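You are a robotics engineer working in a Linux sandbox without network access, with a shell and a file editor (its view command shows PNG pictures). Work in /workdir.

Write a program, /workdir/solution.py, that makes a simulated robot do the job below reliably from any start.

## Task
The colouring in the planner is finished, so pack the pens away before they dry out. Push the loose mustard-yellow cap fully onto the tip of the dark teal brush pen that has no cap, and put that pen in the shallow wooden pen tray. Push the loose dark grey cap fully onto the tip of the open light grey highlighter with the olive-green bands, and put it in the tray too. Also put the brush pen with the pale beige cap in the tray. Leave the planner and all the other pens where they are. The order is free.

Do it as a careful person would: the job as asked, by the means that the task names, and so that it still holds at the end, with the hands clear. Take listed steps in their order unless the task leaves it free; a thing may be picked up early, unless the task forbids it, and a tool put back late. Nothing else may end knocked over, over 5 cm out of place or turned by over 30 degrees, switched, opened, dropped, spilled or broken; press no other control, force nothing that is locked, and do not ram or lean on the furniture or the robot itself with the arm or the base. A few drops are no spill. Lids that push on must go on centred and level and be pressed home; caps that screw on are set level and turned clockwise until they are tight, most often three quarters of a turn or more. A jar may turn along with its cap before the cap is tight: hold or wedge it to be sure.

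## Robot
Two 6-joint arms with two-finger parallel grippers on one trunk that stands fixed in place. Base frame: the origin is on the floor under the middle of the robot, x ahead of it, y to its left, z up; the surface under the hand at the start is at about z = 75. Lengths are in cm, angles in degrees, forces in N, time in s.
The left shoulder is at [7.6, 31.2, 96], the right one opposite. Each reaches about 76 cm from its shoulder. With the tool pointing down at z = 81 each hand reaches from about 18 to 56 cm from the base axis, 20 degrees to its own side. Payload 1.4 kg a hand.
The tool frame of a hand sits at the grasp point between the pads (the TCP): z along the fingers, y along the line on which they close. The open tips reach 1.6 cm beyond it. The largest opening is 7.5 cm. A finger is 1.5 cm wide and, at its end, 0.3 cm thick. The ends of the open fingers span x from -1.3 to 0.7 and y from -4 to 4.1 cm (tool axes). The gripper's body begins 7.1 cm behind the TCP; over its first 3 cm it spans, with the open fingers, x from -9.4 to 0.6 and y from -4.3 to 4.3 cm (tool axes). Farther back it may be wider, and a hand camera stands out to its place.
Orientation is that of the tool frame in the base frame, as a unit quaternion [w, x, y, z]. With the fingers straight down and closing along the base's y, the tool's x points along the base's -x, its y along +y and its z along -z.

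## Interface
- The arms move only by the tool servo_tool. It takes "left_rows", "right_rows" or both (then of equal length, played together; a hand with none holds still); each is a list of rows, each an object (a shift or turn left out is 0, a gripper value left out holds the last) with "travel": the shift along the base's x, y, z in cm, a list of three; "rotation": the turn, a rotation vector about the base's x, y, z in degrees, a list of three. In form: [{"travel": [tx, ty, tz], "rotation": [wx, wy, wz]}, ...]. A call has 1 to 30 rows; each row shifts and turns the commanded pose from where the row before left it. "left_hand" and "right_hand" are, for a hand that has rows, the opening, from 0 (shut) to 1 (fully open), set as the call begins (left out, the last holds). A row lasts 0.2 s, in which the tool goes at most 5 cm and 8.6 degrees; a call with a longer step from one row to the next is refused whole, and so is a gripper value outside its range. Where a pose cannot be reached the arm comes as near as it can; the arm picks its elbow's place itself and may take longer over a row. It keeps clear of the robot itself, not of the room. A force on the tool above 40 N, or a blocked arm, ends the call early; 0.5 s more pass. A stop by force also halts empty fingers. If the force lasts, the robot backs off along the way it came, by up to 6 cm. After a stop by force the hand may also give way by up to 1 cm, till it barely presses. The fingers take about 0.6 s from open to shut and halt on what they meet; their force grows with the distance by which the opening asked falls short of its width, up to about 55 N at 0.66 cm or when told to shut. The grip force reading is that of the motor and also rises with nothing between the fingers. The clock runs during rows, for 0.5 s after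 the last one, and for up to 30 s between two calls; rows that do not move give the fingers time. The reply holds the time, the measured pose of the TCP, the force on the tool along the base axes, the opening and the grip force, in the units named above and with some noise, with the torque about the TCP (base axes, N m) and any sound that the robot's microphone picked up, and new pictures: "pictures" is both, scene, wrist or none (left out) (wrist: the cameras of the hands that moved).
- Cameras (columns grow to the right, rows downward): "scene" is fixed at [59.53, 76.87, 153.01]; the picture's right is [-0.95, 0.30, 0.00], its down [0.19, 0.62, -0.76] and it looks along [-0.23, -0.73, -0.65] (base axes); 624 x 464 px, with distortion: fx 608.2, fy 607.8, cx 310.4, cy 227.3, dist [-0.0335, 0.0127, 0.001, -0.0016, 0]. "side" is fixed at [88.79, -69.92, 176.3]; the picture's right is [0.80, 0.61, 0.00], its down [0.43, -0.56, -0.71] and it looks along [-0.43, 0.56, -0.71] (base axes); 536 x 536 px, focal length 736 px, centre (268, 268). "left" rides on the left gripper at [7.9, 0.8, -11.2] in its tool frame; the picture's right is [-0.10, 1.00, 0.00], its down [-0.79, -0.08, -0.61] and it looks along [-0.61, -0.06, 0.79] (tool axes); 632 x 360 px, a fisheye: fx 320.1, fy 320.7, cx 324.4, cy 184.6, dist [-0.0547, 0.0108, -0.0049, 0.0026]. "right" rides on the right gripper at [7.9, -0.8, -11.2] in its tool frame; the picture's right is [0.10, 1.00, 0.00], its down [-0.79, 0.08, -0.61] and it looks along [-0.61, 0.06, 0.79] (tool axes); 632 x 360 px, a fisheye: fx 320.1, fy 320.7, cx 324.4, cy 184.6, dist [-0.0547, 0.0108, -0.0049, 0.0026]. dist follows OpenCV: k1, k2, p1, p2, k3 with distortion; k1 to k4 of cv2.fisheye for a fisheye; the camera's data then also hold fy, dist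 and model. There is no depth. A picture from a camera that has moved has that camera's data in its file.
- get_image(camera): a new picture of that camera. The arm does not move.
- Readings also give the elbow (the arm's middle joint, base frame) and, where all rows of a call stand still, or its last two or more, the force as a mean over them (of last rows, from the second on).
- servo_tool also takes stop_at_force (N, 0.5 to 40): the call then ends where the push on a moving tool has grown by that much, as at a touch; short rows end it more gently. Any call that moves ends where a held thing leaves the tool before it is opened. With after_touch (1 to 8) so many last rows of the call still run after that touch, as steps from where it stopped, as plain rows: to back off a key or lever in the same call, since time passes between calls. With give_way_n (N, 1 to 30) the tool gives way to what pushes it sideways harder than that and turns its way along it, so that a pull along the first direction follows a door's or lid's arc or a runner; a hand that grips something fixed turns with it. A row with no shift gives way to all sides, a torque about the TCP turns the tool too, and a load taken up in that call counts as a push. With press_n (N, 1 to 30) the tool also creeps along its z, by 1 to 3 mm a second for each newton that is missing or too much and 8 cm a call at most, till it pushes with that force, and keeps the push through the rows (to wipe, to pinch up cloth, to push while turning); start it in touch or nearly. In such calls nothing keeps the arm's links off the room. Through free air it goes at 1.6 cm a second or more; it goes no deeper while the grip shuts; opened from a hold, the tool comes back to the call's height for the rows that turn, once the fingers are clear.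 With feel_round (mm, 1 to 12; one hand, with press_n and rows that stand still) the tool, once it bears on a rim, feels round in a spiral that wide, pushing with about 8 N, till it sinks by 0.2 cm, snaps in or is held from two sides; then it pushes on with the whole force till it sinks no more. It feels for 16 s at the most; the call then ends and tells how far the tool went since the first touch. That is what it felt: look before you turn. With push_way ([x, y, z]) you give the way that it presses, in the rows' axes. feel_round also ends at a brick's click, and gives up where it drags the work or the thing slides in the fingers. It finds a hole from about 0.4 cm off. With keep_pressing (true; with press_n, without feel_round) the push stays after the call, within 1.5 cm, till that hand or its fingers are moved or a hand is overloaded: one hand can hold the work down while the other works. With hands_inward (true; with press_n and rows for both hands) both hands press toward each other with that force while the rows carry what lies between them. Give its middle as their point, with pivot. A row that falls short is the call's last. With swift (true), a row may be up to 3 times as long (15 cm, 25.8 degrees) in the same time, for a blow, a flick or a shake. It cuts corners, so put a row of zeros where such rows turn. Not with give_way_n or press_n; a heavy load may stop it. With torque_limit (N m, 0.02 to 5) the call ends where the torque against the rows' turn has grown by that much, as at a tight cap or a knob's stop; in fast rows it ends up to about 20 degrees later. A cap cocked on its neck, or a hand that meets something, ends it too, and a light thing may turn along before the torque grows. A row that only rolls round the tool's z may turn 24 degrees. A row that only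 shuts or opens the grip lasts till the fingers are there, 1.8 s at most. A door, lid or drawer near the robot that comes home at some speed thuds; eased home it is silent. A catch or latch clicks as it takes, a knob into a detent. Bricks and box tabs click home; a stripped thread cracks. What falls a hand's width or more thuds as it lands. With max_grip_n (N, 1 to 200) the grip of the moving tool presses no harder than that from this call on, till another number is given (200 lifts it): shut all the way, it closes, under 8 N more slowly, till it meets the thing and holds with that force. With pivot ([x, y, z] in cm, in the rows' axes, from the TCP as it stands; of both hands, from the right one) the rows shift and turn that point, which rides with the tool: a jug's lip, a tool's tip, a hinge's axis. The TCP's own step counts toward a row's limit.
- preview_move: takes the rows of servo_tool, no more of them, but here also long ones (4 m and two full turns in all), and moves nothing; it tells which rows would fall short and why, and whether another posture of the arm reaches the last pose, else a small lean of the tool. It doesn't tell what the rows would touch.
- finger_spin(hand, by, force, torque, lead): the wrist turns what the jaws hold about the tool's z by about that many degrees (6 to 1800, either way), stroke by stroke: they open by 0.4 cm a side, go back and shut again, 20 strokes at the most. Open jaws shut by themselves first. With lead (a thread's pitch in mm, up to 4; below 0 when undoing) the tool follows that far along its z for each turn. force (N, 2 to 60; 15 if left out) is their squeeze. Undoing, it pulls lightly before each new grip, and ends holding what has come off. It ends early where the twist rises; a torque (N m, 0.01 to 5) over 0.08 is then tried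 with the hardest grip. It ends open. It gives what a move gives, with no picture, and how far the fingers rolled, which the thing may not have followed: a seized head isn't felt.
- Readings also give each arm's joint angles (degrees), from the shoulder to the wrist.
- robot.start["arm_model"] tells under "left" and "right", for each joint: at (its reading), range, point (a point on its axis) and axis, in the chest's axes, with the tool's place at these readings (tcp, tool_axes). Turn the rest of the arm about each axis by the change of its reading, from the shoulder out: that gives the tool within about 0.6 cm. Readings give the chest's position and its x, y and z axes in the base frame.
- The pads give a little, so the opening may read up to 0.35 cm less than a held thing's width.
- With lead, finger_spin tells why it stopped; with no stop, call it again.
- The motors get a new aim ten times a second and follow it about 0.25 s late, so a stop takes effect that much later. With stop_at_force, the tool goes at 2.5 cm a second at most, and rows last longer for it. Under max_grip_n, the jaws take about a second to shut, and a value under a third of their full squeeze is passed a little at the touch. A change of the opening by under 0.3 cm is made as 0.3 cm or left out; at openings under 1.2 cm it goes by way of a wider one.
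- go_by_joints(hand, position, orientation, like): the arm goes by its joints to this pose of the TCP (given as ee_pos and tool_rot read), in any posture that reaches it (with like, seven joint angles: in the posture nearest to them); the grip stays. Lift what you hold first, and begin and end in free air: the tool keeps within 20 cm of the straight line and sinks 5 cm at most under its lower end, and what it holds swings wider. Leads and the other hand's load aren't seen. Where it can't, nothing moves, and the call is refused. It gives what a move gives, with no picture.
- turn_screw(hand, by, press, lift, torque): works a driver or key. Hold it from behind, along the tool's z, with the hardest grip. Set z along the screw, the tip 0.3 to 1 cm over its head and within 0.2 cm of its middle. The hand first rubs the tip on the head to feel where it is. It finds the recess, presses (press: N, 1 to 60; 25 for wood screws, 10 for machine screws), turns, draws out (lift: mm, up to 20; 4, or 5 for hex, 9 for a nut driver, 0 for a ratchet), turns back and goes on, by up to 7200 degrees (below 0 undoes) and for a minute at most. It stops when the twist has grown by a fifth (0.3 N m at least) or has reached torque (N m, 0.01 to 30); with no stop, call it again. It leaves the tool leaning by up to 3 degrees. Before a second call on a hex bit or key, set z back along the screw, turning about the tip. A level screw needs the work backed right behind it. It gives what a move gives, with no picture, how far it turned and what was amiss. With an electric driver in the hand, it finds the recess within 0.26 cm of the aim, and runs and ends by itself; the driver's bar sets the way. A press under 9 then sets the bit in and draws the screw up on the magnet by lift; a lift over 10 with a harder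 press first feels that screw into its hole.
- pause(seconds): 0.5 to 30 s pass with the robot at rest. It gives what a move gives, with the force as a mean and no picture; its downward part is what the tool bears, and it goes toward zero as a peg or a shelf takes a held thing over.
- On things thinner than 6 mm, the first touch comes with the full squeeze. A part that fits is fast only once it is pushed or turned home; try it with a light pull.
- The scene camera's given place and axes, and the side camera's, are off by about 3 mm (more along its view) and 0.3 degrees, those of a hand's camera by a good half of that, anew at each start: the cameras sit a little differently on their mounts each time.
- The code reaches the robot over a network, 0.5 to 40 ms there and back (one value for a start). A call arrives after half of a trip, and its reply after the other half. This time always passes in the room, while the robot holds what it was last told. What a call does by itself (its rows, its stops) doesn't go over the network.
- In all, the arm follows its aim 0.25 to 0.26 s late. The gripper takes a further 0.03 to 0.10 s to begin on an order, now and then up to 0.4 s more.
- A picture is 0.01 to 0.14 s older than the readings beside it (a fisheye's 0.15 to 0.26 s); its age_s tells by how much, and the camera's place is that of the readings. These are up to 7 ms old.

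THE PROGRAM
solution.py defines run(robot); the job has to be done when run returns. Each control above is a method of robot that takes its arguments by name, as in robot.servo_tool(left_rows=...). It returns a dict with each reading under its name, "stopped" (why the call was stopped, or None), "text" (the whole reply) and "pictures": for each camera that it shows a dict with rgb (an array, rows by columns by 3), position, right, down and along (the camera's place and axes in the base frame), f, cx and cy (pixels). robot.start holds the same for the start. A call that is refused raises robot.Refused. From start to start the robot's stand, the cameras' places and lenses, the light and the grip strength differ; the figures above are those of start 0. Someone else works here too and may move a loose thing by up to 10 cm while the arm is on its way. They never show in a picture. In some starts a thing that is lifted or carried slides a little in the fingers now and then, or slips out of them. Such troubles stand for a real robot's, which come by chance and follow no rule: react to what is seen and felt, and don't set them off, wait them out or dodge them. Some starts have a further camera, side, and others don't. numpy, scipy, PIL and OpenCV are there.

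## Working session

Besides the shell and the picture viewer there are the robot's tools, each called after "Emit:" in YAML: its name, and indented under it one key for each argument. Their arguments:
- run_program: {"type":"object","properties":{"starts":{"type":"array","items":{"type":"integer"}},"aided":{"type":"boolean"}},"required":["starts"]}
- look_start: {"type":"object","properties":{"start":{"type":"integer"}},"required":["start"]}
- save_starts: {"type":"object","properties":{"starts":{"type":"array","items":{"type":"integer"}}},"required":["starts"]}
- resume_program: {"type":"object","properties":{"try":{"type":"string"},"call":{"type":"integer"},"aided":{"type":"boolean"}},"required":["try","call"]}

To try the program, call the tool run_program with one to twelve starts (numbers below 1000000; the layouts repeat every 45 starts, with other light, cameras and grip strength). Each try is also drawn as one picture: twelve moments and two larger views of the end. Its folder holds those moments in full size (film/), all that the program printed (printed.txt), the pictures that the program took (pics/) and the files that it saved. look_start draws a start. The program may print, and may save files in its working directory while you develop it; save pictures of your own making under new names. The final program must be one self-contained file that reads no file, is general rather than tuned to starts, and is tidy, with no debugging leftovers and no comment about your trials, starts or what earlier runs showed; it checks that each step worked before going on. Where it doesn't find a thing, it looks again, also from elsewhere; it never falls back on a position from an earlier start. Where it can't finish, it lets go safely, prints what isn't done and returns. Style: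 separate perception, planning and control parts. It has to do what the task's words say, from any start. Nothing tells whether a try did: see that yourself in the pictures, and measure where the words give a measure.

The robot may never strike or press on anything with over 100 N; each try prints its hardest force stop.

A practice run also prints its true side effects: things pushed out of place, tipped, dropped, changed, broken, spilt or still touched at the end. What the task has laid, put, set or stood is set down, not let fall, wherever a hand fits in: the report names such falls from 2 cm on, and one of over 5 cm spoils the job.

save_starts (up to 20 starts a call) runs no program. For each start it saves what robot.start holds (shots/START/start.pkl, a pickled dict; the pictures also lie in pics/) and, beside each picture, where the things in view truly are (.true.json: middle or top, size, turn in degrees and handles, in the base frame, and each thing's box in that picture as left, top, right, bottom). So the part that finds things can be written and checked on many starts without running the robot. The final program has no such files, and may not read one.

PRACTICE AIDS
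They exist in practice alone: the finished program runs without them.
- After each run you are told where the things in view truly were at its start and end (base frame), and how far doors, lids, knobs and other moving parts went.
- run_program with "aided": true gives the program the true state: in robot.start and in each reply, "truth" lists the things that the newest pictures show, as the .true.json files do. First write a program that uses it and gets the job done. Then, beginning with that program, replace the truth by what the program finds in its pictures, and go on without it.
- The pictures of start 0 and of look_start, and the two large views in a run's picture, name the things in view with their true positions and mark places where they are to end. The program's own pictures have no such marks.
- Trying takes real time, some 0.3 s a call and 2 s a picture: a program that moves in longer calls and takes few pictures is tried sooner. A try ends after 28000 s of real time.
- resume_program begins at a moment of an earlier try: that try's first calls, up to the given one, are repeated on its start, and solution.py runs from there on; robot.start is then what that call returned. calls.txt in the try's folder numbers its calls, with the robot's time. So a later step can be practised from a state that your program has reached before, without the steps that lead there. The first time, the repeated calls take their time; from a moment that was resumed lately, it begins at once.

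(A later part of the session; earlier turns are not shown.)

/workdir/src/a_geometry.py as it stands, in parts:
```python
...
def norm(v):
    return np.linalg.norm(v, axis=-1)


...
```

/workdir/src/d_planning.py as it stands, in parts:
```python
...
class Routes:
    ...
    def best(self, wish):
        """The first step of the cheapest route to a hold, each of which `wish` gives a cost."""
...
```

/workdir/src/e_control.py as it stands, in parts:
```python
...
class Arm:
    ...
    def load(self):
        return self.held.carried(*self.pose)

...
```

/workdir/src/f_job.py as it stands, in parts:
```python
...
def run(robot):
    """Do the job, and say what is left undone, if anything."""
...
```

Emit:
run_program:
  starts: [101,102,103,104,105,106,107,108,109,110]
  aided: false

```text
start 101: the program ran to its end; ended at 660 s after 288 calls; force stops 0; side effects: none; picture: runs/025_start101/film.png
truly, at the start (base frame, cm): ochre brush pen middle [49.0, 21.0, 75.5], turned -90.0 degrees; pen tray top [33.0, 0.0, 75.5], turned -90.0 degrees; olive highlighter middle [33.8, -23.0, 75.5], turned -90.0 degrees; sand brush pen middle [57.4, 16.0, 75.5], turned -114.0 degrees; brick brush pen middle [32.5, -1.7, 76.0], turned -90.0 degrees; mist brush pen middle [32.7, 0.3, 76.0], turned -90.0 degrees; pen tray middle [33.0, 0.0, 75.8], turned -90.0 degrees; brick pen cap middle [40.0, -1.7, 76.1], turned -90.0 degrees; cocoa brush pen middle [32.6, 2.4, 76.0], turned -90.0 degrees; mist pen cap middle [40.2, 0.3, 76.1], turned -90.0 degrees; sky brush pen middle [32.5, 4.4, 76.0], turned -90.0 degrees; cocoa pen cap middle [40.1, 2.4, 76.1], turned -90.0 degrees; plum brush pen middle [32.7, 6.5, 76.0], turned -90.0 degrees;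 sky pen cap middle [40.0, 4.4, 76.1], turned -90.0 degrees; coral brush pen middle [32.6, 8.5, 76.0], turned -90.0 degrees; plum pen cap middle [40.2, 6.5, 76.1], turned -90.0 degrees
truly, at the end (base frame, cm): ochre brush pen middle [33.1, -4.5, 76.1], turned 90.0 degrees; pen tray top [33.0, 0.0, 75.5], turned -90.0 degrees; olive highlighter middle [33.5, -7.1, 76.1], turned -90.0 degrees; sand brush pen middle [32.9, -10.0, 76.0], turned -90.0 degrees; eraser middle [48.0, -52.0, 75.6], turned -70.0 degrees; swatch card middle [51.0, 45.0, 75.0], its own corners [[46.6, 49.7, 75.0], [48.1, 39.3, 75.0], [55.4, 40.3, 75.0], [53.9, 50.7, 75.0]], 100% lying open; moss brush pen middle [32.4, 10.6, 76.0], turned -90.0 degrees; rose brush pen middle [61.7, -31.7, 75.5], turned 154.0 degrees; sand pen cap middle [40.5, -10.1, 76.1], turned -90.0 degrees; moss pen cap middle [40.0, 10.6, 76.1], turned -90.0 degrees; misspelt label middle [49.5, -69.0, 75.0], turned -66.0 degrees; ink pad lid middle [64.9, 45.0, 76.4], turned to -0.0 degrees (shut 0.0, open 175.0); coral brush pen middle [32.5, 8.5, 76.0], turned -90.0 degrees; sepia ink pad middle [65.0, 45.0, 75.6], turned -90.0 degrees; olive highlighter cap middle [27.9, -7.2, 76.1], turned 90.0 degrees; coral pen cap middle [40.1, 8.5, 76.1], turned -90.0 degrees
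truly, parts that move: label printer's power key slides from 0 (shut) to 2 (open) mm: -0 at the start, -0 to -0 on the way, -0 at the end; print key slides from 0 (shut) to 2 (open) mm: -0 at the start, -0 to -0 on the way, -0 at the end; binder clip lever turns from 0 (shut) to 67 (open) degrees: 32.9 at the start, 32.9 to 32.9 on the way, 32.9 at the end; ink pad lid turns from 0 (shut) to 175 (open) degrees: -0 at the start, -0 to -0 on the way, -0 at the end; binder clip lever turns from 0 (shut) to 68 (open) degrees: 31.4 at the start, 31.4 to 31.4 on the way, 31.4 at the end; planner cover turns from 0 (shut) to 180 (open) degrees: 177.9 at the start, 177.9 to 177.9 on the way, 177.9 at the end
All three pens lie capped in the tray.

start 102: the program ran to its end; ended at 671 s after 293 calls; force stops 0; side effects: none; picture: runs/025_start102/film.png
truly, at the start (base frame, cm): ochre brush pen middle [54.0, 21.0, 75.5], turned -90.0 degrees; pen tray top [38.0, 0.0, 75.5], turned -90.0 degrees; olive highlighter middle [38.8, -23.0, 75.5], turned -90.0 degrees; sand brush pen middle [62.4, 16.0, 75.5], turned -114.0 degrees; brick brush pen middle [37.5, -1.7, 76.0], turned -90.0 degrees; mist brush pen middle [37.7, 0.3, 76.0], turned -90.0 degrees; pen tray middle [38.0, 0.0, 75.8], turned -90.0 degrees; cocoa brush pen middle [37.6, 2.4, 76.0], turned -90.0 degrees; moss brush pen middle [37.5, 10.6, 76.0], turned -90.0 degrees; sky brush pen middle [37.5, 4.4, 76.0], turned -90.0 degrees; coral brush pen middle [37.6, 8.5, 76.0], turned -90.0 degrees; brick pen cap middle [45.0, -1.7, 76.1], turned -90.0 degrees; plum brush pen middle [37.7, 6.5, 76.0], turned -90.0 degrees; mist pen cap middle [45.2, 0.3, 76.1], turned -90.0 degrees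; cocoa pen cap middle [45.1, 2.4, 76.1], turned -90.0 degrees; sky pen cap middle [45.0, 4.4, 76.1], turned -90.0 degrees
truly, at the end (base frame, cm): ochre brush pen middle [38.1, -4.4, 76.1], turned 90.0 degrees; pen tray top [38.0, 0.0, 75.5], turned -90.0 degrees; olive highlighter middle [38.5, -7.0, 76.1], turned -90.0 degrees; sand brush pen middle [37.9, -10.1, 76.0], turned -90.0 degrees; eraser middle [53.0, -52.0, 75.6], turned -70.0 degrees; swatch card middle [56.0, 45.0, 75.0], its own corners [[51.6, 49.7, 75.0], [53.1, 39.3, 75.0], [60.4, 40.3, 75.0], [58.9, 50.7, 75.0]], 100% lying open; moss brush pen middle [37.4, 10.6, 76.0], turned -90.0 degrees; coral brush pen middle [37.5, 8.6, 76.0], turned -90.0 degrees; olive highlighter cap middle [32.9, -7.1, 76.1], turned 90.0 degrees; moss pen cap middle [45.0, 10.6, 76.1], turned -90.0 degrees; sand pen cap middle [45.5, -10.1, 76.1], turned -90.0 degrees; plum brush pen middle [37.6, 6.5, 76.0], turned -90.0 degrees; coral pen cap middle [45.1, 8.6, 76.1], turned -90.0 degrees; misspelt label middle [54.5, -69.0, 75.0], turned -66.0 degrees; rose brush pen middle [66.7, -31.7, 75.5], turned 154.0 degrees; ochre pen cap middle [30.5, -4.4, 76.1], turned -89.0 degrees
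truly, parts that move: label printer's power key slides from 0 (shut) to 2 (open) mm: -0 at the start, -0 to -0 on the way, -0 at the end; ink pad lid turns from 0 (shut) to 175 (open) degrees: -0 at the start, -0 to -0 on the way, -0 at the end; binder clip lever turns from 0 (shut) to 67 (open) degrees: 32.9 at the start, 32.9 to 32.9 on the way, 32.9 at the end; planner cover turns from 0 (shut) to 180 (open) degrees: 177.9 at the start, 177.9 to 177.9 on the way, 177.9 at the end
All three pens lie capped in the tray.

start 103: the program ran to its end; ended at 650 s after 287 calls; force stops 0; side effects: none; picture: runs/025_start103/film.png
truly, at the start (base frame, cm): ochre brush pen middle [49.0, 16.0, 75.5], turned -90.0 degrees; pen tray top [33.0, -5.0, 75.5], turned -90.0 degrees; olive highlighter middle [33.8, -28.0, 75.5], turned -90.0 degrees; sand brush pen middle [57.4, 11.0, 75.5], turned -114.0 degrees; brick brush pen middle [32.4, -6.7, 76.0], turned -90.0 degrees; mist brush pen middle [32.6, -4.7, 76.0], turned -90.0 degrees; cocoa brush pen middle [32.5, -2.6, 76.0], turned -90.0 degrees; pen tray middle [33.0, -5.0, 75.8], turned -90.0 degrees; sky brush pen middle [32.5, -0.6, 76.0], turned -90.0 degrees; plum brush pen middle [32.7, 1.5, 76.0], turned -90.0 degrees; coral brush pen middle [32.6, 3.5, 76.0], turned -90.0 degrees; brick pen cap middle [40.0, -6.7, 76.1], turned -90.0 degrees; mist pen cap middle [40.2, -4.7, 76.1], turned -90.0 degrees; ochre pen cap middle [37.6, 23.0, 75.6], turned -90.0 degrees; moss brush pen middle [32.5, 5.6, 76.0], turned -90.0 degrees; cocoa pen cap middle [40.1, -2.6, 76.1], turned -90.0 degrees
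truly, at the end (base frame, cm): ochre brush pen middle [33.8, -9.4, 76.1], turned 90.0 degrees; pen tray top [32.9, -5.0, 75.5], turned -90.0 degrees; olive highlighter middle [33.5, -12.1, 76.1], turned -90.0 degrees; sand brush pen middle [32.0, -14.9, 76.0], turned -90.0 degrees; swatch card middle [51.0, 40.0, 75.0], its own corners [[46.6, 44.7, 75.0], [48.1, 34.3, 75.0], [55.4, 35.3, 75.0], [53.9, 45.7, 75.0]], 100% lying open; eraser middle [48.0, -57.0, 75.6], turned -70.0 degrees; sand pen cap middle [39.5, -15.0, 76.1], turned -90.0 degrees; olive highlighter cap middle [27.9, -12.2, 76.1], turned 90.0 degrees; rose brush pen middle [61.7, -36.7, 75.5], turned 154.0 degrees; ochre pen cap middle [26.3, -9.3, 76.1], turned -91.0 degrees; shopping card middle [59.0, 58.0, 75.0], its own corners [[55.8, 63.5, 75.0], [54.9, 53.1, 75.0], [62.2, 52.4, 75.0], [63.2, 62.9, 75.0]], 100% lying open; ink pad lid middle [64.9, 40.0, 76.4], turned to -0.0 degrees (shut 0.0, open 175.0); sepia ink pad middle [65.0, 40.0, 75.6], turned -90.0 degrees; brick brush pen middle [32.4, -6.7, 76.0], turned -90.0 degrees; bookmark ribbon middle [51.9, -13.9, 75.1], its own corners [[55.2, -13.4, 75.6], [55.0, -12.6, 75.6], [48.6, -14.4, 75.0], [48.9, -15.2, 75.0]], 100% lying open; brick pen cap middle [39.9, -6.7, 76.1], turned -90.0 degrees
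truly, parts that move: binder clip lever turns from 0 (shut) to 67 (open) degrees: 32.9 at the start, 32.9 to 32.9 on the way, 32.9 at the end; ink pad lid turns from 0 (shut) to 175 (open) degrees: -0 at the start, -0 to -0 on the way, -0 at the end; planner cover turns from 0 (shut) to 180 (open) degrees: 177.9 at the start, 177.9 to 177.9 on the way, 177.9 at the end
All three pens lie capped in the tray.

start 104: the program ran to its end; ended at 751 s after 336 calls; force stops 0; side effects: none; picture: runs/025_start104/film.png
truly, at the start (base frame, cm): ochre brush pen middle [44.0, 21.0, 75.5], turned -90.0 degrees; pen tray top [28.0, 0.0, 75.5], turned -90.0 degrees; olive highlighter middle [28.8, -23.0, 75.5], turned -90.0 degrees; sand brush pen middle [52.4, 16.0, 75.5], turned -114.0 degrees; brick pen cap middle [35.0, -1.7, 76.1], turned -90.0 degrees; brick brush pen middle [27.5, -1.7, 76.0], turned -90.0 degrees; mist pen cap middle [35.2, 0.3, 76.1], turned -90.0 degrees; mist brush pen middle [27.7, 0.3, 76.0], turned -90.0 degrees; pen tray middle [28.0, 0.0, 75.8], turned -90.0 degrees; cocoa pen cap middle [35.1, 2.4, 76.1], turned -90.0 degrees; cocoa brush pen middle [27.6, 2.4, 76.0], turned -90.0 degrees; sky pen cap middle [35.0, 4.4, 76.1], turned -90.0 degrees; sky brush pen middle [27.5, 4.4, 76.0], turned -90.0 degrees; bookmark ribbon middle [46.9, -8.9, 75.1], its own corners [[50.2, -8.4, 75.6], [50.0, -7.5, 75.6], [43.6, -9.4, 75.0], [43.9, -10.2, 75.0]], 100% lying open; plum pen cap middle [35.2, 6.5, 76.1], turned -90.0 degrees; plum brush pen middle [27.7, 6.5, 76.0], turned -90.0 degrees
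truly, at the end (base frame, cm): ochre brush pen middle [28.8, -4.3, 76.0], turned 90.0 degrees; pen tray top [28.0, 0.0, 75.5], turned -90.0 degrees; olive highlighter middle [28.6, -7.6, 76.1], turned -90.0 degrees; sand brush pen middle [27.7, -9.9, 76.0], turned -90.0 degrees; swatch card middle [46.0, 45.0, 75.0], its own corners [[41.6, 49.7, 75.0], [43.1, 39.3, 75.0], [50.4, 40.3, 75.0], [48.9, 50.7, 75.0]], 100% lying open; eraser middle [43.0, -52.0, 75.6], turned -70.0 degrees; rose brush pen middle [56.7, -31.7, 75.5], turned 154.0 degrees; ink pad lid middle [59.9, 45.0, 76.4], turned to -0.0 degrees (shut 0.0, open 175.0); sepia ink pad middle [60.0, 45.0, 75.6], turned -90.0 degrees; misspelt label middle [44.5, -69.0, 75.0], turned -66.0 degrees; moss pen cap middle [35.0, 10.6, 76.1], turned -90.0 degrees; moss brush pen middle [27.4, 10.6, 76.0], turned -90.0 degrees; sand pen cap middle [35.3, -10.0, 76.1], turned -90.0 degrees; label printer's power key middle [51.6, -68.4, 78.8], slid to -0.0 (shut 0.0, open 0.2); coral pen cap middle [35.1, 8.6, 76.1], turned -90.0 degrees; coral brush pen middle [27.5, 8.6, 76.0], turned -90.0 degrees
truly, parts that move: ink pad lid turns from 0 (shut) to 175 (open) degrees: -0 at the start, -0 to -0 on the way, -0 at the end; label printer's power key slides from 0 (shut) to 2 (open) mm: -0 at the start, -0 to -0 on the way, -0 at the end; print key slides from 0 (shut) to 2 (open) mm: -0 at the start, -0 to -0 on the way, -0 at the end; binder clip lever turns from 0 (shut) to 67 (open) degrees: 32.9 at the start, 32.2 to 33.4 on the way, 32.3 at the end; binder clip lever turns from 0 (shut) to 68 (open) degrees: 31.4 at the start, 31.4 to 31.4 on the way, 31.4 at the end; planner cover turns from 0 (shut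) to 180 (open) degrees: 177.9 at the start, 177.9 to 177.9 on the way, 177.9 at the end
All three pens lie capped in the tray.

start 105: the program ran to its end; ended at 696 s after 313 calls; force stops 0; side effects: none; picture: runs/025_start105/film.png
truly, at the start (base frame, cm): ochre brush pen middle [49.0, 21.0, 75.5], turned -90.0 degrees; pen tray top [33.0, 0.0, 75.5], turned -90.0 degrees; olive highlighter middle [33.8, -23.0, 75.5], turned -90.0 degrees; sand brush pen middle [57.4, 16.0, 75.5], turned -114.0 degrees; brick brush pen middle [32.5, -1.7, 76.0], turned -90.0 degrees; mist brush pen middle [32.7, 0.3, 76.0], turned -90.0 degrees; pen tray middle [33.0, 0.0, 75.8], turned -90.0 degrees; brick pen cap middle [40.0, -1.7, 76.1], turned -90.0 degrees; cocoa brush pen middle [32.6, 2.4, 76.0], turned -90.0 degrees; mist pen cap middle [40.2, 0.3, 76.1], turned -90.0 degrees; sky brush pen middle [32.5, 4.4, 76.0], turned -90.0 degrees; cocoa pen cap middle [40.1, 2.4, 76.1], turned -90.0 degrees; plum brush pen middle [32.7, 6.5, 76.0], turned -90.0 degrees; sky pen cap middle [40.0, 4.4, 76.1], turned -90.0 degrees; olive highlighter cap middle [40.0, -30.9, 76.8], turned -90.0 degrees; coral brush pen middle [32.6, 8.5, 76.0], turned -90.0 degrees
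truly, at the end (base frame, cm): ochre brush pen middle [33.1, -9.9, 76.1], turned 90.0 degrees; pen tray top [33.0, 0.0, 75.5], turned -90.0 degrees; olive highlighter middle [33.5, -7.1, 76.1], turned -90.0 degrees; sand brush pen middle [32.8, -4.4, 76.0], turned -90.0 degrees; eraser middle [48.0, -52.0, 75.6], turned -70.0 degrees; swatch card middle [51.0, 45.0, 75.0], its own corners [[46.6, 49.7, 75.0], [48.1, 39.3, 75.0], [55.4, 40.3, 75.0], [53.9, 50.7, 75.0]], 100% lying open; rose brush pen middle [61.7, -31.7, 75.5], turned 154.0 degrees; moss brush pen middle [32.5, 10.6, 76.0], turned -90.0 degrees; ochre pen cap middle [25.5, -9.9, 76.1], turned -90.0 degrees; misspelt label middle [49.5, -69.0, 75.0], turned -66.0 degrees; moss pen cap middle [40.0, 10.6, 76.1], turned -90.0 degrees; coral brush pen middle [32.6, 8.5, 76.0], turned -90.0 degrees; ink pad lid middle [64.9, 45.0, 76.4], turned to -0.0 degrees (shut 0.0, open 175.0); olive highlighter cap middle [27.8, -7.0, 76.1], turned -90.0 degrees; sepia ink pad middle [65.0, 45.0, 75.6], turned -90.0 degrees; coral pen cap middle [40.1, 8.5, 76.1], turned -90.0 degrees
truly, parts that move: label printer's power key slides from 0 (shut) to 2 (open) mm: -0 at the start, -0 to -0 on the way, -0 at the end; print key slides from 0 (shut) to 2 (open) mm: -0 at the start, -0 to -0 on the way, -0 at the end; binder clip lever turns from 0 (shut) to 67 (open) degrees: 32.9 at the start, 32.9 to 32.9 on the way, 32.9 at the end; ink pad lid turns from 0 (shut) to 175 (open) degrees: -0 at the start, -0 to -0 on the way, -0 at the end; binder clip lever turns from 0 (shut) to 68 (open) degrees: 31.4 at the start, 31.4 to 31.4 on the way, 31.4 at the end; planner cover turns from 0 (shut) to 180 (open) degrees: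 177.9 at the start, 177.9 to 177.9 on the way, 177.9 at the end
All three pens lie capped in the tray.

start 106: the program ran to its end; ended at 666 s after 289 calls; force stops 0; side effects: none; picture: runs/025_start106/film.png
truly, at the start (base frame, cm): ochre brush pen middle [54.0, 21.0, 75.5], turned -90.0 degrees; pen tray top [38.0, 0.0, 75.5], turned -90.0 degrees; olive highlighter middle [38.8, -23.0, 75.5], turned -90.0 degrees; sand brush pen middle [62.4, 16.0, 75.5], turned -114.0 degrees; brick brush pen middle [37.5, -1.7, 76.0], turned -90.0 degrees; mist brush pen middle [37.7, 0.3, 76.0], turned -90.0 degrees; pen tray middle [38.0, 0.0, 75.8], turned -90.0 degrees; cocoa brush pen middle [37.6, 2.4, 76.0], turned -90.0 degrees; brick pen cap middle [45.0, -1.7, 76.1], turned -90.0 degrees; sky brush pen middle [37.5, 4.4, 76.0], turned -90.0 degrees; mist pen cap middle [45.2, 0.3, 76.1], turned -90.0 degrees; plum brush pen middle [37.7, 6.5, 76.0], turned -90.0 degrees; cocoa pen cap middle [45.1, 2.4, 76.1], turned -90.0 degrees; coral brush pen middle [37.6, 8.5, 76.0], turned -90.0 degrees; sky pen cap middle [45.0, 4.4, 76.1], turned -90.0 degrees; olive highlighter cap middle [45.0, -30.9, 76.8], turned -90.0 degrees
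truly, at the end (base frame, cm): ochre brush pen middle [38.9, -4.0, 76.1], turned 91.0 degrees; pen tray top [38.0, 0.0, 75.5], turned -90.0 degrees; olive highlighter middle [38.6, -7.1, 76.1], turned -90.0 degrees; sand brush pen middle [37.7, -10.1, 76.0], turned -90.0 degrees; eraser middle [53.0, -52.0, 75.6], turned -70.0 degrees; swatch card middle [56.0, 45.0, 75.0], its own corners [[51.6, 49.7, 75.0], [53.1, 39.3, 75.0], [60.4, 40.3, 75.0], [58.9, 50.7, 75.0]], 100% lying open; moss brush pen middle [37.5, 10.6, 76.0], turned -90.0 degrees; coral brush pen middle [37.6, 8.5, 76.0], turned -90.0 degrees; moss pen cap middle [45.0, 10.6, 76.1], turned -90.0 degrees; olive highlighter cap middle [32.9, -7.1, 76.1], turned -90.0 degrees; sand pen cap middle [45.3, -10.0, 76.1], turned -90.0 degrees; plum brush pen middle [37.7, 6.5, 76.0], turned -90.0 degrees; misspelt label middle [54.5, -69.0, 75.0], turned -66.0 degrees; coral pen cap middle [45.1, 8.5, 76.1], turned -90.0 degrees; rose brush pen middle [66.7, -31.7, 75.5], turned 154.0 degrees; sky brush pen middle [37.5, 4.4, 76.0], turned -90.0 degrees
truly, parts that move: label printer's power key slides from 0 (shut) to 2 (open) mm: -0 at the start, -0 to -0 on the way, -0 at the end; ink pad lid turns from 0 (shut) to 175 (open) degrees: -0 at the start, -0 to -0 on the way, -0 at the end; binder clip lever turns from 0 (shut) to 67 (open) degrees: 32.9 at the start, 32.9 to 32.9 on the way, 32.9 at the end; planner cover turns from 0 (shut) to 180 (open) degrees: 177.9 at the start, 177.9 to 177.9 on the way, 177.9 at the end
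All three pens lie capped in the tray.

start 107: the program ran to its end; ended at 691 s after 312 calls; force stops 0; side effects: none; picture: runs/025_start107/film.png
truly, at the start (base frame, cm): ochre brush pen middle [49.0, 16.0, 75.5], turned -90.0 degrees; pen tray top [33.0, -5.0, 75.5], turned -90.0 degrees; olive highlighter middle [33.8, -28.0, 75.5], turned -90.0 degrees; sand brush pen middle [57.4, 11.0, 75.5], turned -114.0 degrees; brick brush pen middle [32.4, -6.7, 76.0], turned -90.0 degrees; mist brush pen middle [32.6, -4.7, 76.0], turned -90.0 degrees; pen tray middle [33.0, -5.0, 75.8], turned -90.0 degrees; cocoa brush pen middle [32.5, -2.6, 76.0], turned -90.0 degrees; brick pen cap middle [40.0, -6.7, 76.1], turned -90.0 degrees; sky brush pen middle [32.5, -0.6, 76.0], turned -90.0 degrees; mist pen cap middle [40.2, -4.7, 76.1], turned -90.0 degrees; cocoa pen cap middle [40.1, -2.6, 76.1], turned -90.0 degrees; plum brush pen middle [32.7, 1.5, 76.0], turned -90.0 degrees; sky pen cap middle [40.0, -0.6, 76.1], turned -90.0 degrees; coral brush pen middle [32.6, 3.5, 76.0], turned -90.0 degrees; plum pen cap middle [40.2, 1.5, 76.1], turned -90.0 degrees
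truly, at the end (base frame, cm): ochre brush pen middle [33.0, -9.4, 76.1], turned 90.0 degrees; pen tray top [32.9, -5.0, 75.5], turned -90.0 degrees; olive highlighter middle [33.5, -12.1, 76.1], turned -90.0 degrees; sand brush pen middle [32.0, -15.0, 76.0], turned -90.0 degrees; swatch card middle [51.0, 40.0, 75.0], its own corners [[46.6, 44.7, 75.0], [48.1, 34.3, 75.0], [55.4, 35.3, 75.0], [53.9, 45.7, 75.0]], 100% lying open; sand pen cap middle [39.6, -14.9, 76.1], turned -90.0 degrees; olive highlighter cap middle [27.9, -12.2, 76.1], turned 90.0 degrees; rose brush pen middle [61.7, -36.7, 75.5], turned 154.0 degrees; ochre pen cap middle [25.5, -9.4, 76.1], turned -90.0 degrees; shopping card middle [59.0, 58.0, 75.0], its own corners [[55.8, 63.5, 75.0], [54.9, 53.1, 75.0], [62.2, 52.4, 75.0], [63.2, 62.9, 75.0]], 100% lying open; ink pad lid middle [64.9, 40.0, 76.4], turned to -0.0 degrees (shut 0.0, open 175.0); sepia ink pad middle [65.0, 40.0, 75.6], turned -90.0 degrees; brick brush pen middle [32.4, -6.7, 76.0], turned -90.0 degrees; bookmark ribbon middle [51.9, -13.9, 75.1], its own corners [[55.2, -13.4, 75.6], [55.0, -12.6, 75.6], [48.6, -14.4, 75.0], [48.9, -15.2, 75.0]], 100% lying open; brick pen cap middle [39.9, -6.8, 76.1], turned -90.0 degrees; moss brush pen middle [32.4, 5.6, 76.0], turned -90.0 degrees
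truly, parts that move: binder clip lever turns from 0 (shut) to 67 (open) degrees: 32.9 at the start, 32.3 to 33 on the way, 32.3 at the end; ink pad lid turns from 0 (shut) to 175 (open) degrees: -0 at the start, -0 to -0 on the way, -0 at the end; planner cover turns from 0 (shut) to 180 (open) degrees: 177.9 at the start, 177.9 to 177.9 on the way, 177.9 at the end; binder clip lever turns from 0 (shut) to 68 (open) degrees: 31.4 at the start, 31.4 to 31.4 on the way, 31.4 at the end
All three pens lie capped in the tray.

start 108: the program ran to its end; ended at 702 s after 309 calls; force stops 0; side effects: none; picture: runs/025_start108/film.png
truly, at the start (base frame, cm): ochre brush pen middle [44.0, 21.0, 75.5], turned -90.0 degrees; pen tray top [28.0, 0.0, 75.5], turned -90.0 degrees; olive highlighter middle [28.8, -23.0, 75.5], turned -90.0 degrees; sand brush pen middle [52.4, 16.0, 75.5], turned -114.0 degrees; moss brush pen middle [27.5, 10.6, 76.0], turned -90.0 degrees; coral brush pen middle [27.6, 8.5, 76.0], turned -90.0 degrees; moss pen cap middle [35.0, 10.6, 76.1], turned -90.0 degrees; brick brush pen middle [27.5, -1.7, 76.0], turned -90.0 degrees; coral pen cap middle [35.1, 8.5, 76.1], turned -90.0 degrees; plum brush pen middle [27.7, 6.5, 76.0], turned -90.0 degrees; mist brush pen middle [27.7, 0.3, 76.0], turned -90.0 degrees; ochre pen cap middle [32.6, 28.0, 75.6], turned -90.0 degrees; plum pen cap middle [35.2, 6.5, 76.1], turned -90.0 degrees; pen tray middle [28.0, 0.0, 75.8], turned -90.0 degrees; sky brush pen middle [27.5, 4.4, 76.0], turned -90.0 degrees; cocoa brush pen middle [27.6, 2.4, 76.0], turned -90.0 degrees
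truly, at the end (base frame, cm): ochre brush pen middle [28.9, -4.6, 76.1], turned 90.0 degrees; pen tray top [28.0, 0.0, 75.5], turned -90.0 degrees; olive highlighter middle [28.7, -7.8, 76.1], turned -90.0 degrees; sand brush pen middle [28.2, -9.8, 76.0], turned 89.0 degrees; swatch card middle [46.0, 45.0, 75.0], its own corners [[41.6, 49.7, 75.0], [43.1, 39.3, 75.0], [50.4, 40.3, 75.0], [48.9, 50.7, 75.0]], 100% lying open; eraser middle [43.0, -52.0, 75.6], turned -70.0 degrees; rose brush pen middle [56.7, -31.7, 75.5], turned 154.0 degrees; ink pad lid middle [59.9, 45.0, 76.4], turned to -0.0 degrees (shut 0.0, open 175.0); sepia ink pad middle [60.0, 45.0, 75.6], turned -90.0 degrees; misspelt label middle [44.5, -69.0, 75.0], turned -66.0 degrees; moss pen cap middle [35.0, 10.6, 76.1], turned -90.0 degrees; moss brush pen middle [27.5, 10.6, 76.0], turned -90.0 degrees; coral pen cap middle [35.1, 8.5, 76.1], turned -90.0 degrees; coral brush pen middle [27.6, 8.5, 76.0], turned -90.0 degrees; sand pen cap middle [20.6, -9.8, 76.1], turned 89.0 degrees; rose pen cap middle [60.1, -24.9, 75.6], turned 154.0 degrees
truly, parts that move: binder clip lever turns from 0 (shut) to 67 (open) degrees: 32.9 at the start, 32.9 to 32.9 on the way, 32.9 at the end; ink pad lid turns from 0 (shut) to 175 (open) degrees: -0 at the start, -0 to -0 on the way, -0 at the end; label printer's power key slides from 0 (shut) to 2 (open) mm: -0 at the start, -0 to -0 on the way, -0 at the end; binder clip lever turns from 0 (shut) to 68 (open) degrees: 31.4 at the start, 31.4 to 31.4 on the way, 31.4 at the end; planner cover turns from 0 (shut) to 180 (open) degrees: 177.9 at the start, 177.9 to 177.9 on the way, 177.9 at the end; print key slides from 0 (shut) to 2 (open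) mm: -0 at the start, -0 to -0 on the way, -0 at the end
All three pens lie capped in the tray.

start 109: the program ran to its end; ended at 715 s after 324 calls; force stops 0; side effects: none; picture: runs/025_start109/film.png
truly, at the start (base frame, cm): ochre brush pen middle [49.0, 21.0, 75.5], turned -90.0 degrees; pen tray top [33.0, 0.0, 75.5], turned -90.0 degrees; olive highlighter middle [33.8, -23.0, 75.5], turned -90.0 degrees; sand brush pen middle [57.4, 16.0, 75.5], turned -114.0 degrees; brick brush pen middle [32.5, -1.7, 76.0], turned -90.0 degrees; moss brush pen middle [32.5, 10.6, 76.0], turned -90.0 degrees; coral brush pen middle [32.6, 8.5, 76.0], turned -90.0 degrees; mist brush pen middle [32.7, 0.3, 76.0], turned -90.0 degrees; pen tray middle [33.0, 0.0, 75.8], turned -90.0 degrees; brick pen cap middle [40.0, -1.7, 76.1], turned -90.0 degrees; plum brush pen middle [32.7, 6.5, 76.0], turned -90.0 degrees; cocoa brush pen middle [32.6, 2.4, 76.0], turned -90.0 degrees; moss pen cap middle [40.0, 10.6, 76.1], turned -90.0 degrees; sky brush pen middle [32.5, 4.4, 76.0], turned -90.0 degrees; mist pen cap middle [40.2, 0.3, 76.1], turned -90.0 degrees; coral pen cap middle [40.1, 8.5, 76.1], turned -90.0 degrees
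truly, at the end (base frame, cm): ochre brush pen middle [33.0, -4.2, 76.1], turned 90.0 degrees; pen tray top [33.0, 0.0, 75.5], turned -90.0 degrees; olive highlighter middle [33.5, -7.2, 76.1], turned -91.0 degrees; sand brush pen middle [32.8, -10.0, 76.0], turned -90.0 degrees; eraser middle [48.0, -52.0, 75.6], turned -70.0 degrees; swatch card middle [51.0, 45.0, 75.0], its own corners [[46.6, 49.7, 75.0], [48.1, 39.3, 75.0], [55.4, 40.3, 75.0], [53.9, 50.7, 75.0]], 100% lying open; moss brush pen middle [32.4, 10.6, 76.0], turned -90.0 degrees; rose brush pen middle [61.7, -31.7, 75.5], turned 154.0 degrees; moss pen cap middle [40.0, 10.6, 76.1], turned -90.0 degrees; sand pen cap middle [40.4, -10.0, 76.1], turned -90.0 degrees; misspelt label middle [49.5, -69.0, 75.0], turned -66.0 degrees; coral brush pen middle [32.5, 8.6, 76.0], turned -90.0 degrees; ink pad lid middle [64.9, 45.0, 76.4], turned to -0.0 degrees (shut 0.0, open 175.0); sepia ink pad middle [65.0, 45.0, 75.6], turned -90.0 degrees; olive highlighter cap middle [27.9, -7.1, 76.1], turned -91.0 degrees; coral pen cap middle [40.1, 8.5, 76.1], turned -90.0 degrees
truly, parts that move: binder clip lever turns from 0 (shut) to 67 (open) degrees: 32.9 at the start, 32.9 to 32.9 on the way, 32.9 at the end; ink pad lid turns from 0 (shut) to 175 (open) degrees: -0 at the start, -0 to -0 on the way, -0 at the end; binder clip lever turns from 0 (shut) to 68 (open) degrees: 31.4 at the start, 31.4 to 31.4 on the way, 31.4 at the end; planner cover turns from 0 (shut) to 180 (open) degrees: 177.9 at the start, 177.9 to 177.9 on the way, 177.9 at the end
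All three pens lie capped in the tray.

start 110: the program ran to its end; ended at 658 s after 290 calls; force stops 0; side effects: none; picture: runs/025_start110/film.png
truly, at the start (base frame, cm): ochre brush pen middle [54.0, 21.0, 75.5], turned -90.0 degrees; pen tray top [38.0, 0.0, 75.5], turned -90.0 degrees; olive highlighter middle [38.8, -23.0, 75.5], turned -90.0 degrees; sand brush pen middle [62.4, 16.0, 75.5], turned -114.0 degrees; olive highlighter cap middle [45.0, -30.9, 76.8], turned -90.0 degrees; brick brush pen middle [37.5, -1.7, 76.0], turned -90.0 degrees; mist brush pen middle [37.7, 0.3, 76.0], turned -90.0 degrees; pen tray middle [38.0, 0.0, 75.8], turned -90.0 degrees; brick pen cap middle [45.0, -1.7, 76.1], turned -90.0 degrees; cocoa brush pen middle [37.6, 2.4, 76.0], turned -90.0 degrees; mist pen cap middle [45.2, 0.3, 76.1], turned -90.0 degrees; sky brush pen middle [37.5, 4.4, 76.0], turned -90.0 degrees; cocoa pen cap middle [45.1, 2.4, 76.1], turned -90.0 degrees; plum brush pen middle [37.7, 6.5, 76.0], turned -90.0 degrees; sky pen cap middle [45.0, 4.4, 76.1], turned -90.0 degrees; bookmark ribbon middle [56.9, -8.9, 75.1], its own corners [[60.2, -8.4, 75.6], [60.0, -7.6, 75.6], [53.6, -9.4, 75.0], [53.9, -10.2, 75.0]], 100% lying open
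truly, at the end (base frame, cm): ochre brush pen middle [38.1, -4.5, 76.1], turned 91.0 degrees; pen tray top [38.0, 0.0, 75.5], turned -90.0 degrees; olive highlighter middle [38.6, -7.2, 76.1], turned -90.0 degrees; sand brush pen middle [37.9, -9.9, 76.0], turned -90.0 degrees; eraser middle [53.0, -52.0, 75.6], turned -70.0 degrees; swatch card middle [56.0, 45.0, 75.0], its own corners [[51.6, 49.7, 75.0], [53.1, 39.3, 75.0], [60.4, 40.3, 75.0], [58.9, 50.7, 75.0]], 100% lying open; moss brush pen middle [37.4, 10.6, 76.0], turned -90.0 degrees; coral brush pen middle [37.5, 8.5, 76.0], turned -90.0 degrees; moss pen cap middle [45.0, 10.6, 76.1], turned -90.0 degrees; olive highlighter cap middle [32.9, -7.2, 76.2], turned -90.0 degrees; sand pen cap middle [45.5, -9.9, 76.1], turned -90.0 degrees; plum brush pen middle [37.6, 6.5, 76.0], turned -90.0 degrees; coral pen cap middle [45.1, 8.5, 76.1], turned -90.0 degrees; rose brush pen middle [66.7, -31.7, 75.5], turned 154.0 degrees; ochre pen cap middle [30.5, -4.5, 76.1], turned -89.0 degrees; sky brush pen middle [37.4, 4.4, 76.0], turned -90.0 degrees
truly, parts that move: label printer's power key slides from 0 (shut) to 2 (open) mm: -0 at the start, -0 to -0 on the way, -0 at the end; ink pad lid turns from 0 (shut) to 175 (open) degrees: -0 at the start, -0 to -0 on the way, -0 at the end; binder clip lever turns from 0 (shut) to 67 (open) degrees: 32.9 at the start, 32.9 to 32.9 on the way, 32.9 at the end; planner cover turns from 0 (shut) to 180 (open) degrees: 177.9 at the start, 177.9 to 177.9 on the way, 177.9 at the end
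All three pens lie capped in the tray.
```

```bash
cd /workdir; for d in runs/025_start1*; do echo "$d: $(cat $d/printed.txt | tr '\n' '|')"; done; ls runs/025_start101 runs/025_start101/film; ls runs/025_start101/pics | tail -8; head -5 runs/025_start101/calls.txt; grep -c . runs/025_start101/calls.txt
```

```text
runs/025_start101: All three pens lie capped in the tray.|
runs/025_start102: All three pens lie capped in the tray.|
runs/025_start103: All three pens lie capped in the tray.|
runs/025_start104: All three pens lie capped in the tray.|
runs/025_start105: All three pens lie capped in the tray.|
runs/025_start106: All three pens lie capped in the tray.|
runs/025_start107: All three pens lie capped in the tray.|
runs/025_start108: All three pens lie capped in the tray.|
runs/025_start109: All three pens lie capped in the tray.|
runs/025_start110: All three pens lie capped in the tray.|
runs/025_start101:
calls.txt
film
film.png
pics
printed.txt
solution.py

runs/025_start101/film:
00_0s.png
01_26s.png
02_58s.png
03_104s.png
04_137s.png
05_172s.png
06_219s.png
07_277s.png
08_347s.png
09_441s.png
10_549s.png
11_660s.png
323_right.json
323_right.png
325_right.json
325_right.png
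328_right.json
328_right.png
330_right.json
330_right.png
1 4.2 s servo_tool
2 7.1 s servo_tool
3 7.8 s servo_tool
4 10.6 s servo_tool
5 11.3 s servo_tool
288
```

View /workdir/runs/025_start104/film.png

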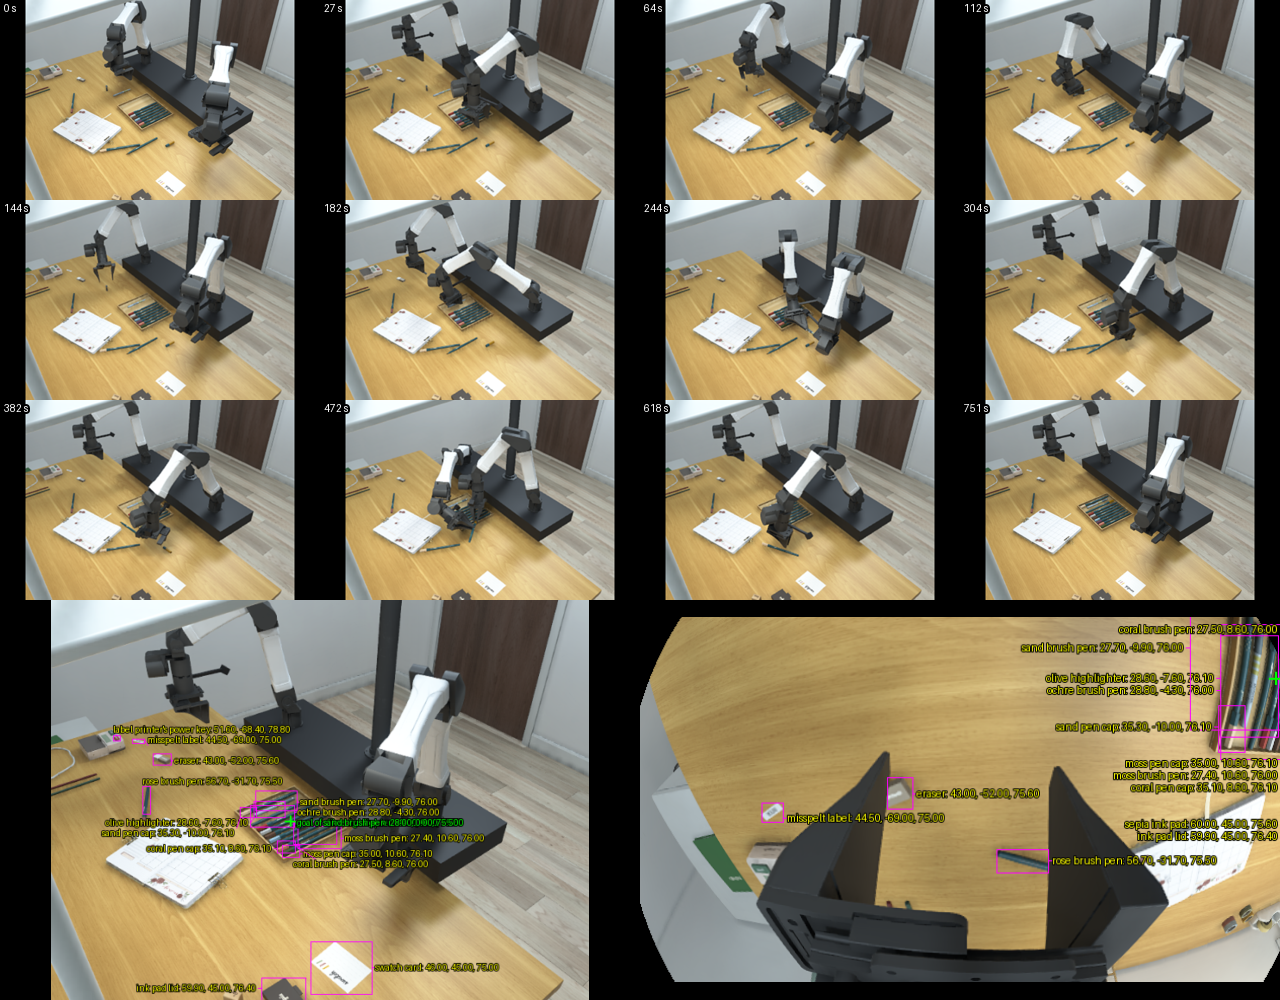

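```bash
cd /workdir; cat runs/025_start101/pics/330_right.json; cat > dev/endview.py <<'EOF'
# rectified view of the tray's packed part, from the last hand pictures of a run (camera places as read)
import sys, glob, json, cv2, numpy as np
TR={1:(33,0),2:(38,0),3:(33,-5),0:(28,0)}
def view(run, tray):
    js=sorted(glob.glob(run+'/pics/*.json'))[-14:]
    xs=np.arange(tray[0]-14,tray[0]+14,0.045); ys=np.arange(tray[1]-15,tray[1]+0,0.045)
    P=np.stack([*np.meshgrid(xs,ys),np.full((len(ys),len(xs)),76.1)],-1); best=None
    for j in js:
        c=json.load(open(j)); A=np.array([c['right'],c['down'],c['along']]); L=(P-c['position'])@A.T
        r=np.hypot(L[...,0],L[...,1]); a=np.arctan2(r,L[...,2]); s=a*np.polyval(np.r_[c['dist'][::-1],1],a*a)/r
        u=L[...,0]*s*c['f']+c['cx']; v=L[...,1]*s*c['fy']+c['cy']
        ok=((u>0)&(u<632)&(v>0)&(v<215))[40:-40,60:-60].mean()
        sc=ok**6/np.linalg.norm(L,axis=-1).mean()
        if best is None or sc>best[0]: best=sc,j,u,v
    im=cv2.remap(cv2.imread(best[1][:-5]+'.png'),best[2].astype('f4'),best[3].astype('f4'),cv2.INTER_CUBIC)
    cv2.putText(im,run.split('/')[-1]+' '+best[1].split('/')[-1][:-5],(5,18),0,0.55,(255,255,255),2); return im
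runs=sys.argv[2:]; ims=[view(r,TR[int(r.split('start')[-1])%4]) for r in runs]
if len(ims)%2: ims.append(0*ims[0])
cv2.imwrite(sys.argv[1],np.vstack([np.hstack(ims[i:i+2]) for i in range(0,len(ims),2)]))
EOF
python3 dev/endview.py out/end025a.png runs/025_start10{1,4,6,8,9} runs/025_start102
```

```text
{"position": [31.44, -17.43, 96.95], "right": [0.9074, 0.4107, -0.089], "down": [0.3779, -0.7051, 0.6001], "along": [0.1837, -0.5781, -0.7951], "f": 320.1, "cx": 324.4, "cy": 184.6, "fy": 320.7, "dist": [-0.0547, 0.0108, -0.0049, 0.0026], "model": "fisheye", "age_s": 0.248}
```

View /workdir/out/end025a.png

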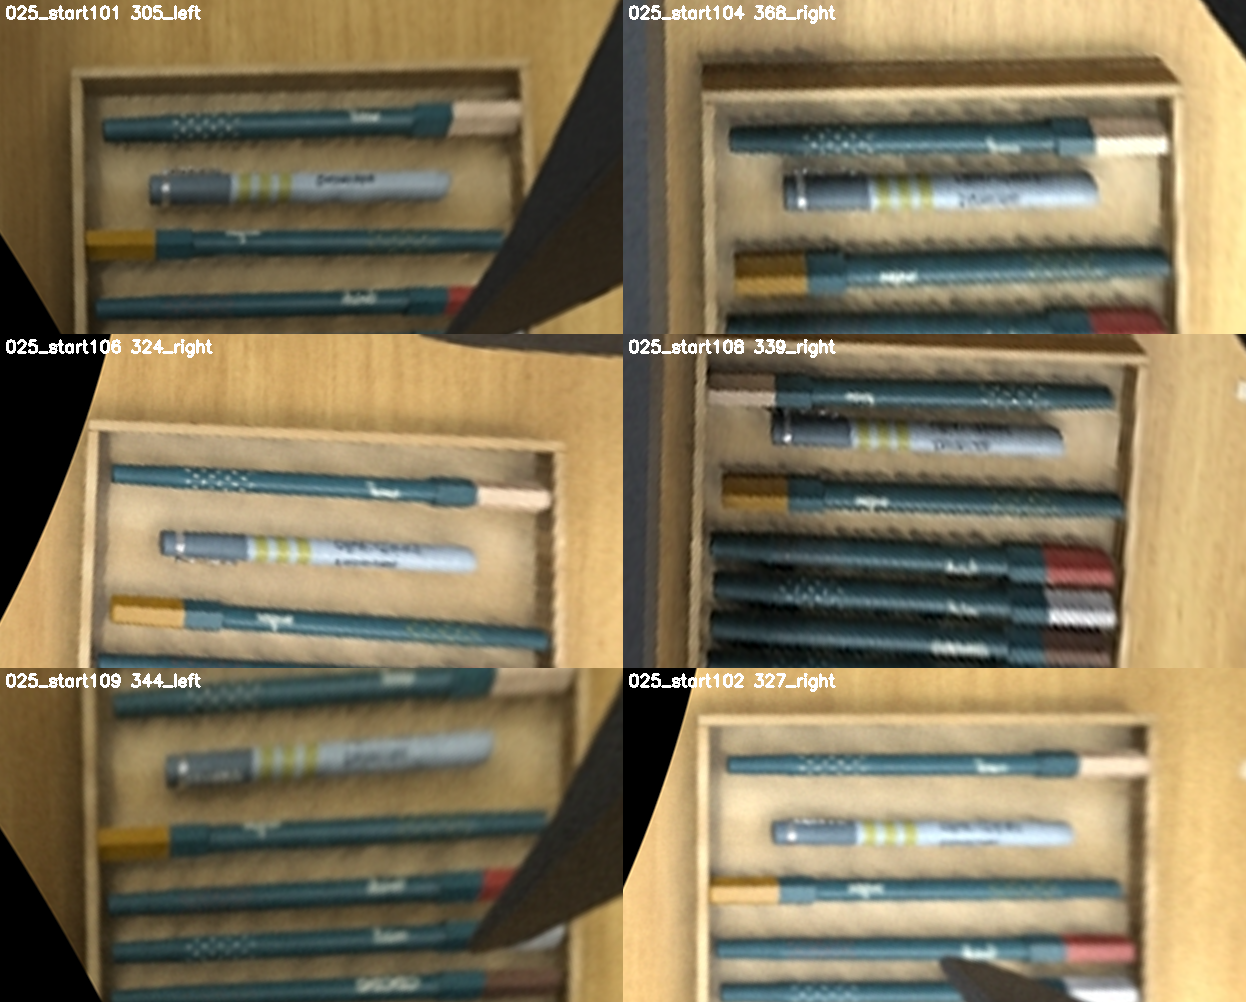

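```bash
cd /workdir; ls shots | head -30; python3 - <<'EOF'
import json,glob
for s in (0,):
    seen=set()
    for f in glob.glob(f'shots/{s}/**/*.true.json',recursive=True)+glob.glob('start0/**/*.true.json',recursive=True):
        d=json.load(open(f)); d=d if isinstance(d,list) else d.get('things',d)
        for t in d:
            if ('clip' in t['name'] or 'planner' in t['name']) and str(t.get('centre')) not in seen:
                seen.add(str(t.get('centre'))); print(f.split('/')[-1],t)
EOF
ls runs | tail -25; cat dev/n.sh
```

```text
0
1
10
11
12
13
14
15
16
17
18
19
2
20
21
22
23
24
25
26
27
28
29
3
30
31
32
33
34
35
023_start35
023_start36
023_start37
023_start38
023_start39
024_start40
024_start41
024_start42
024_start43
024_start44
024_start45
024_start46
024_start47
024_start48
024_start49
025_start101
025_start102
025_start103
025_start104
025_start105
025_start106
025_start107
025_start108
025_start109
025_start110
#!/bin/bash
# n.sh RUN from to [pattern to drop]
awk -v a=$2 -v b=$3 '{ if (match($0,/^\[[0-9]+/)) n=substr($0,2,RLENGTH-1)+0; if (n>=a && n<=b) print }' $(ls -d /workdir/runs/$1* | head -1)/notes.txt | grep -vE "${4:-zzzz}" | sed -E 's/\(array\(//; s/np.float64//g; s/ +/ /g' | cut -c1-${W:-200}
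```

```bash
cd /workdir; find shots/0 -type f | head -20; grep -l -i clip $(find shots -name '*.true.json') | head; python3 - <<'EOF'
import pickle,glob
log=pickle.load(open('runs/024_start44/log.pkl','rb'))
seen={}
for i,(n,k,o) in enumerate(log):
    for t in o.get('truth',[]):
        if 'clip' in t['name'] or 'planner' in t['name']:
            key=(t['name'],tuple(round(x) for x in t.get('centre',[0])))
            s=str({a:b for a,b in t.items() if a not in('box','name','boxes')})[:260]
            if seen.get(key)!=s:
                seen[key]=s; print(i,t['name'],s)
EOF
```

```text
shots/0/start.pkl
shots/0/pics/000_scene.png
shots/0/pics/000_left.json
shots/0/pics/000_left.png
shots/0/pics/000_side.true.json
shots/0/pics/000_scene.json
shots/0/pics/000_scene.true.json
shots/0/pics/000_right.true.json
shots/0/pics/000_right.png
shots/0/pics/000_left.true.json
shots/0/pics/000_side.json
shots/0/pics/000_right.json
shots/0/pics/000_side.png
12 binder clip lever {'centre': [60.1, 8.1, 76.5], 'handles': [[59.4, 10.4, 76.8]], 'moves': 'turns', 'axis': [-0.96, -0.29, 0.0], 'pivot': [59.9, 8.9, 75.8], 'now': 32.9, 'shut_open': [0.0, 67.0]}
12 wire binder clip {'centre': [59.8, 9.2, 75.2], 'size': [4.3, 3.4, 0.4], 'yaw': 107.0, 'tilt': 1, 'foot_top_z': [75.0, 75.4]}
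27 planner {'centre': [67.6, -12.0, 75.7], 'size': [16.4, 21.5, 1.1], 'yaw': -70.0, 'tilt': 1, 'foot_top_z': [75.0, 76.4]}
27 binder clip lever {'centre': [71.6, -17.9, 76.5], 'handles': [[72.4, -20.1, 76.9]], 'moves': 'turns', 'axis': [0.94, 0.33, 0.0], 'pivot': [71.9, -18.7, 75.8], 'now': 31.4, 'shut_open': [0.0, 68.0]}
235 planner cover {'centre': [62.6, 1.8, 75.7], 'handles': [[54.6, 6.5, 75.8]], 'moves': 'turns', 'axis': [-0.94, -0.33, 0.0], 'pivot': [65.0, -5.0, 76.1], 'now': 177.9, 'shut_open': [0.0, 180.0]}
243 binder clip lever {'centre': [60.1, 8.1, 76.5], 'handles': [[59.4, 10.4, 76.8]], 'moves': 'turns', 'axis': [-0.96, -0.29, 0.0], 'pivot': [59.9, 8.9, 75.8], 'now': 32.4, 'shut_open': [0.0, 67.0]}
289 wire binder clip {'centre': [72.0, -18.9, 75.2], 'size': [4.3, 3.4, 0.4], 'yaw': -70.0, 'tilt': 0, 'foot_top_z': [75.0, 75.3]}
```

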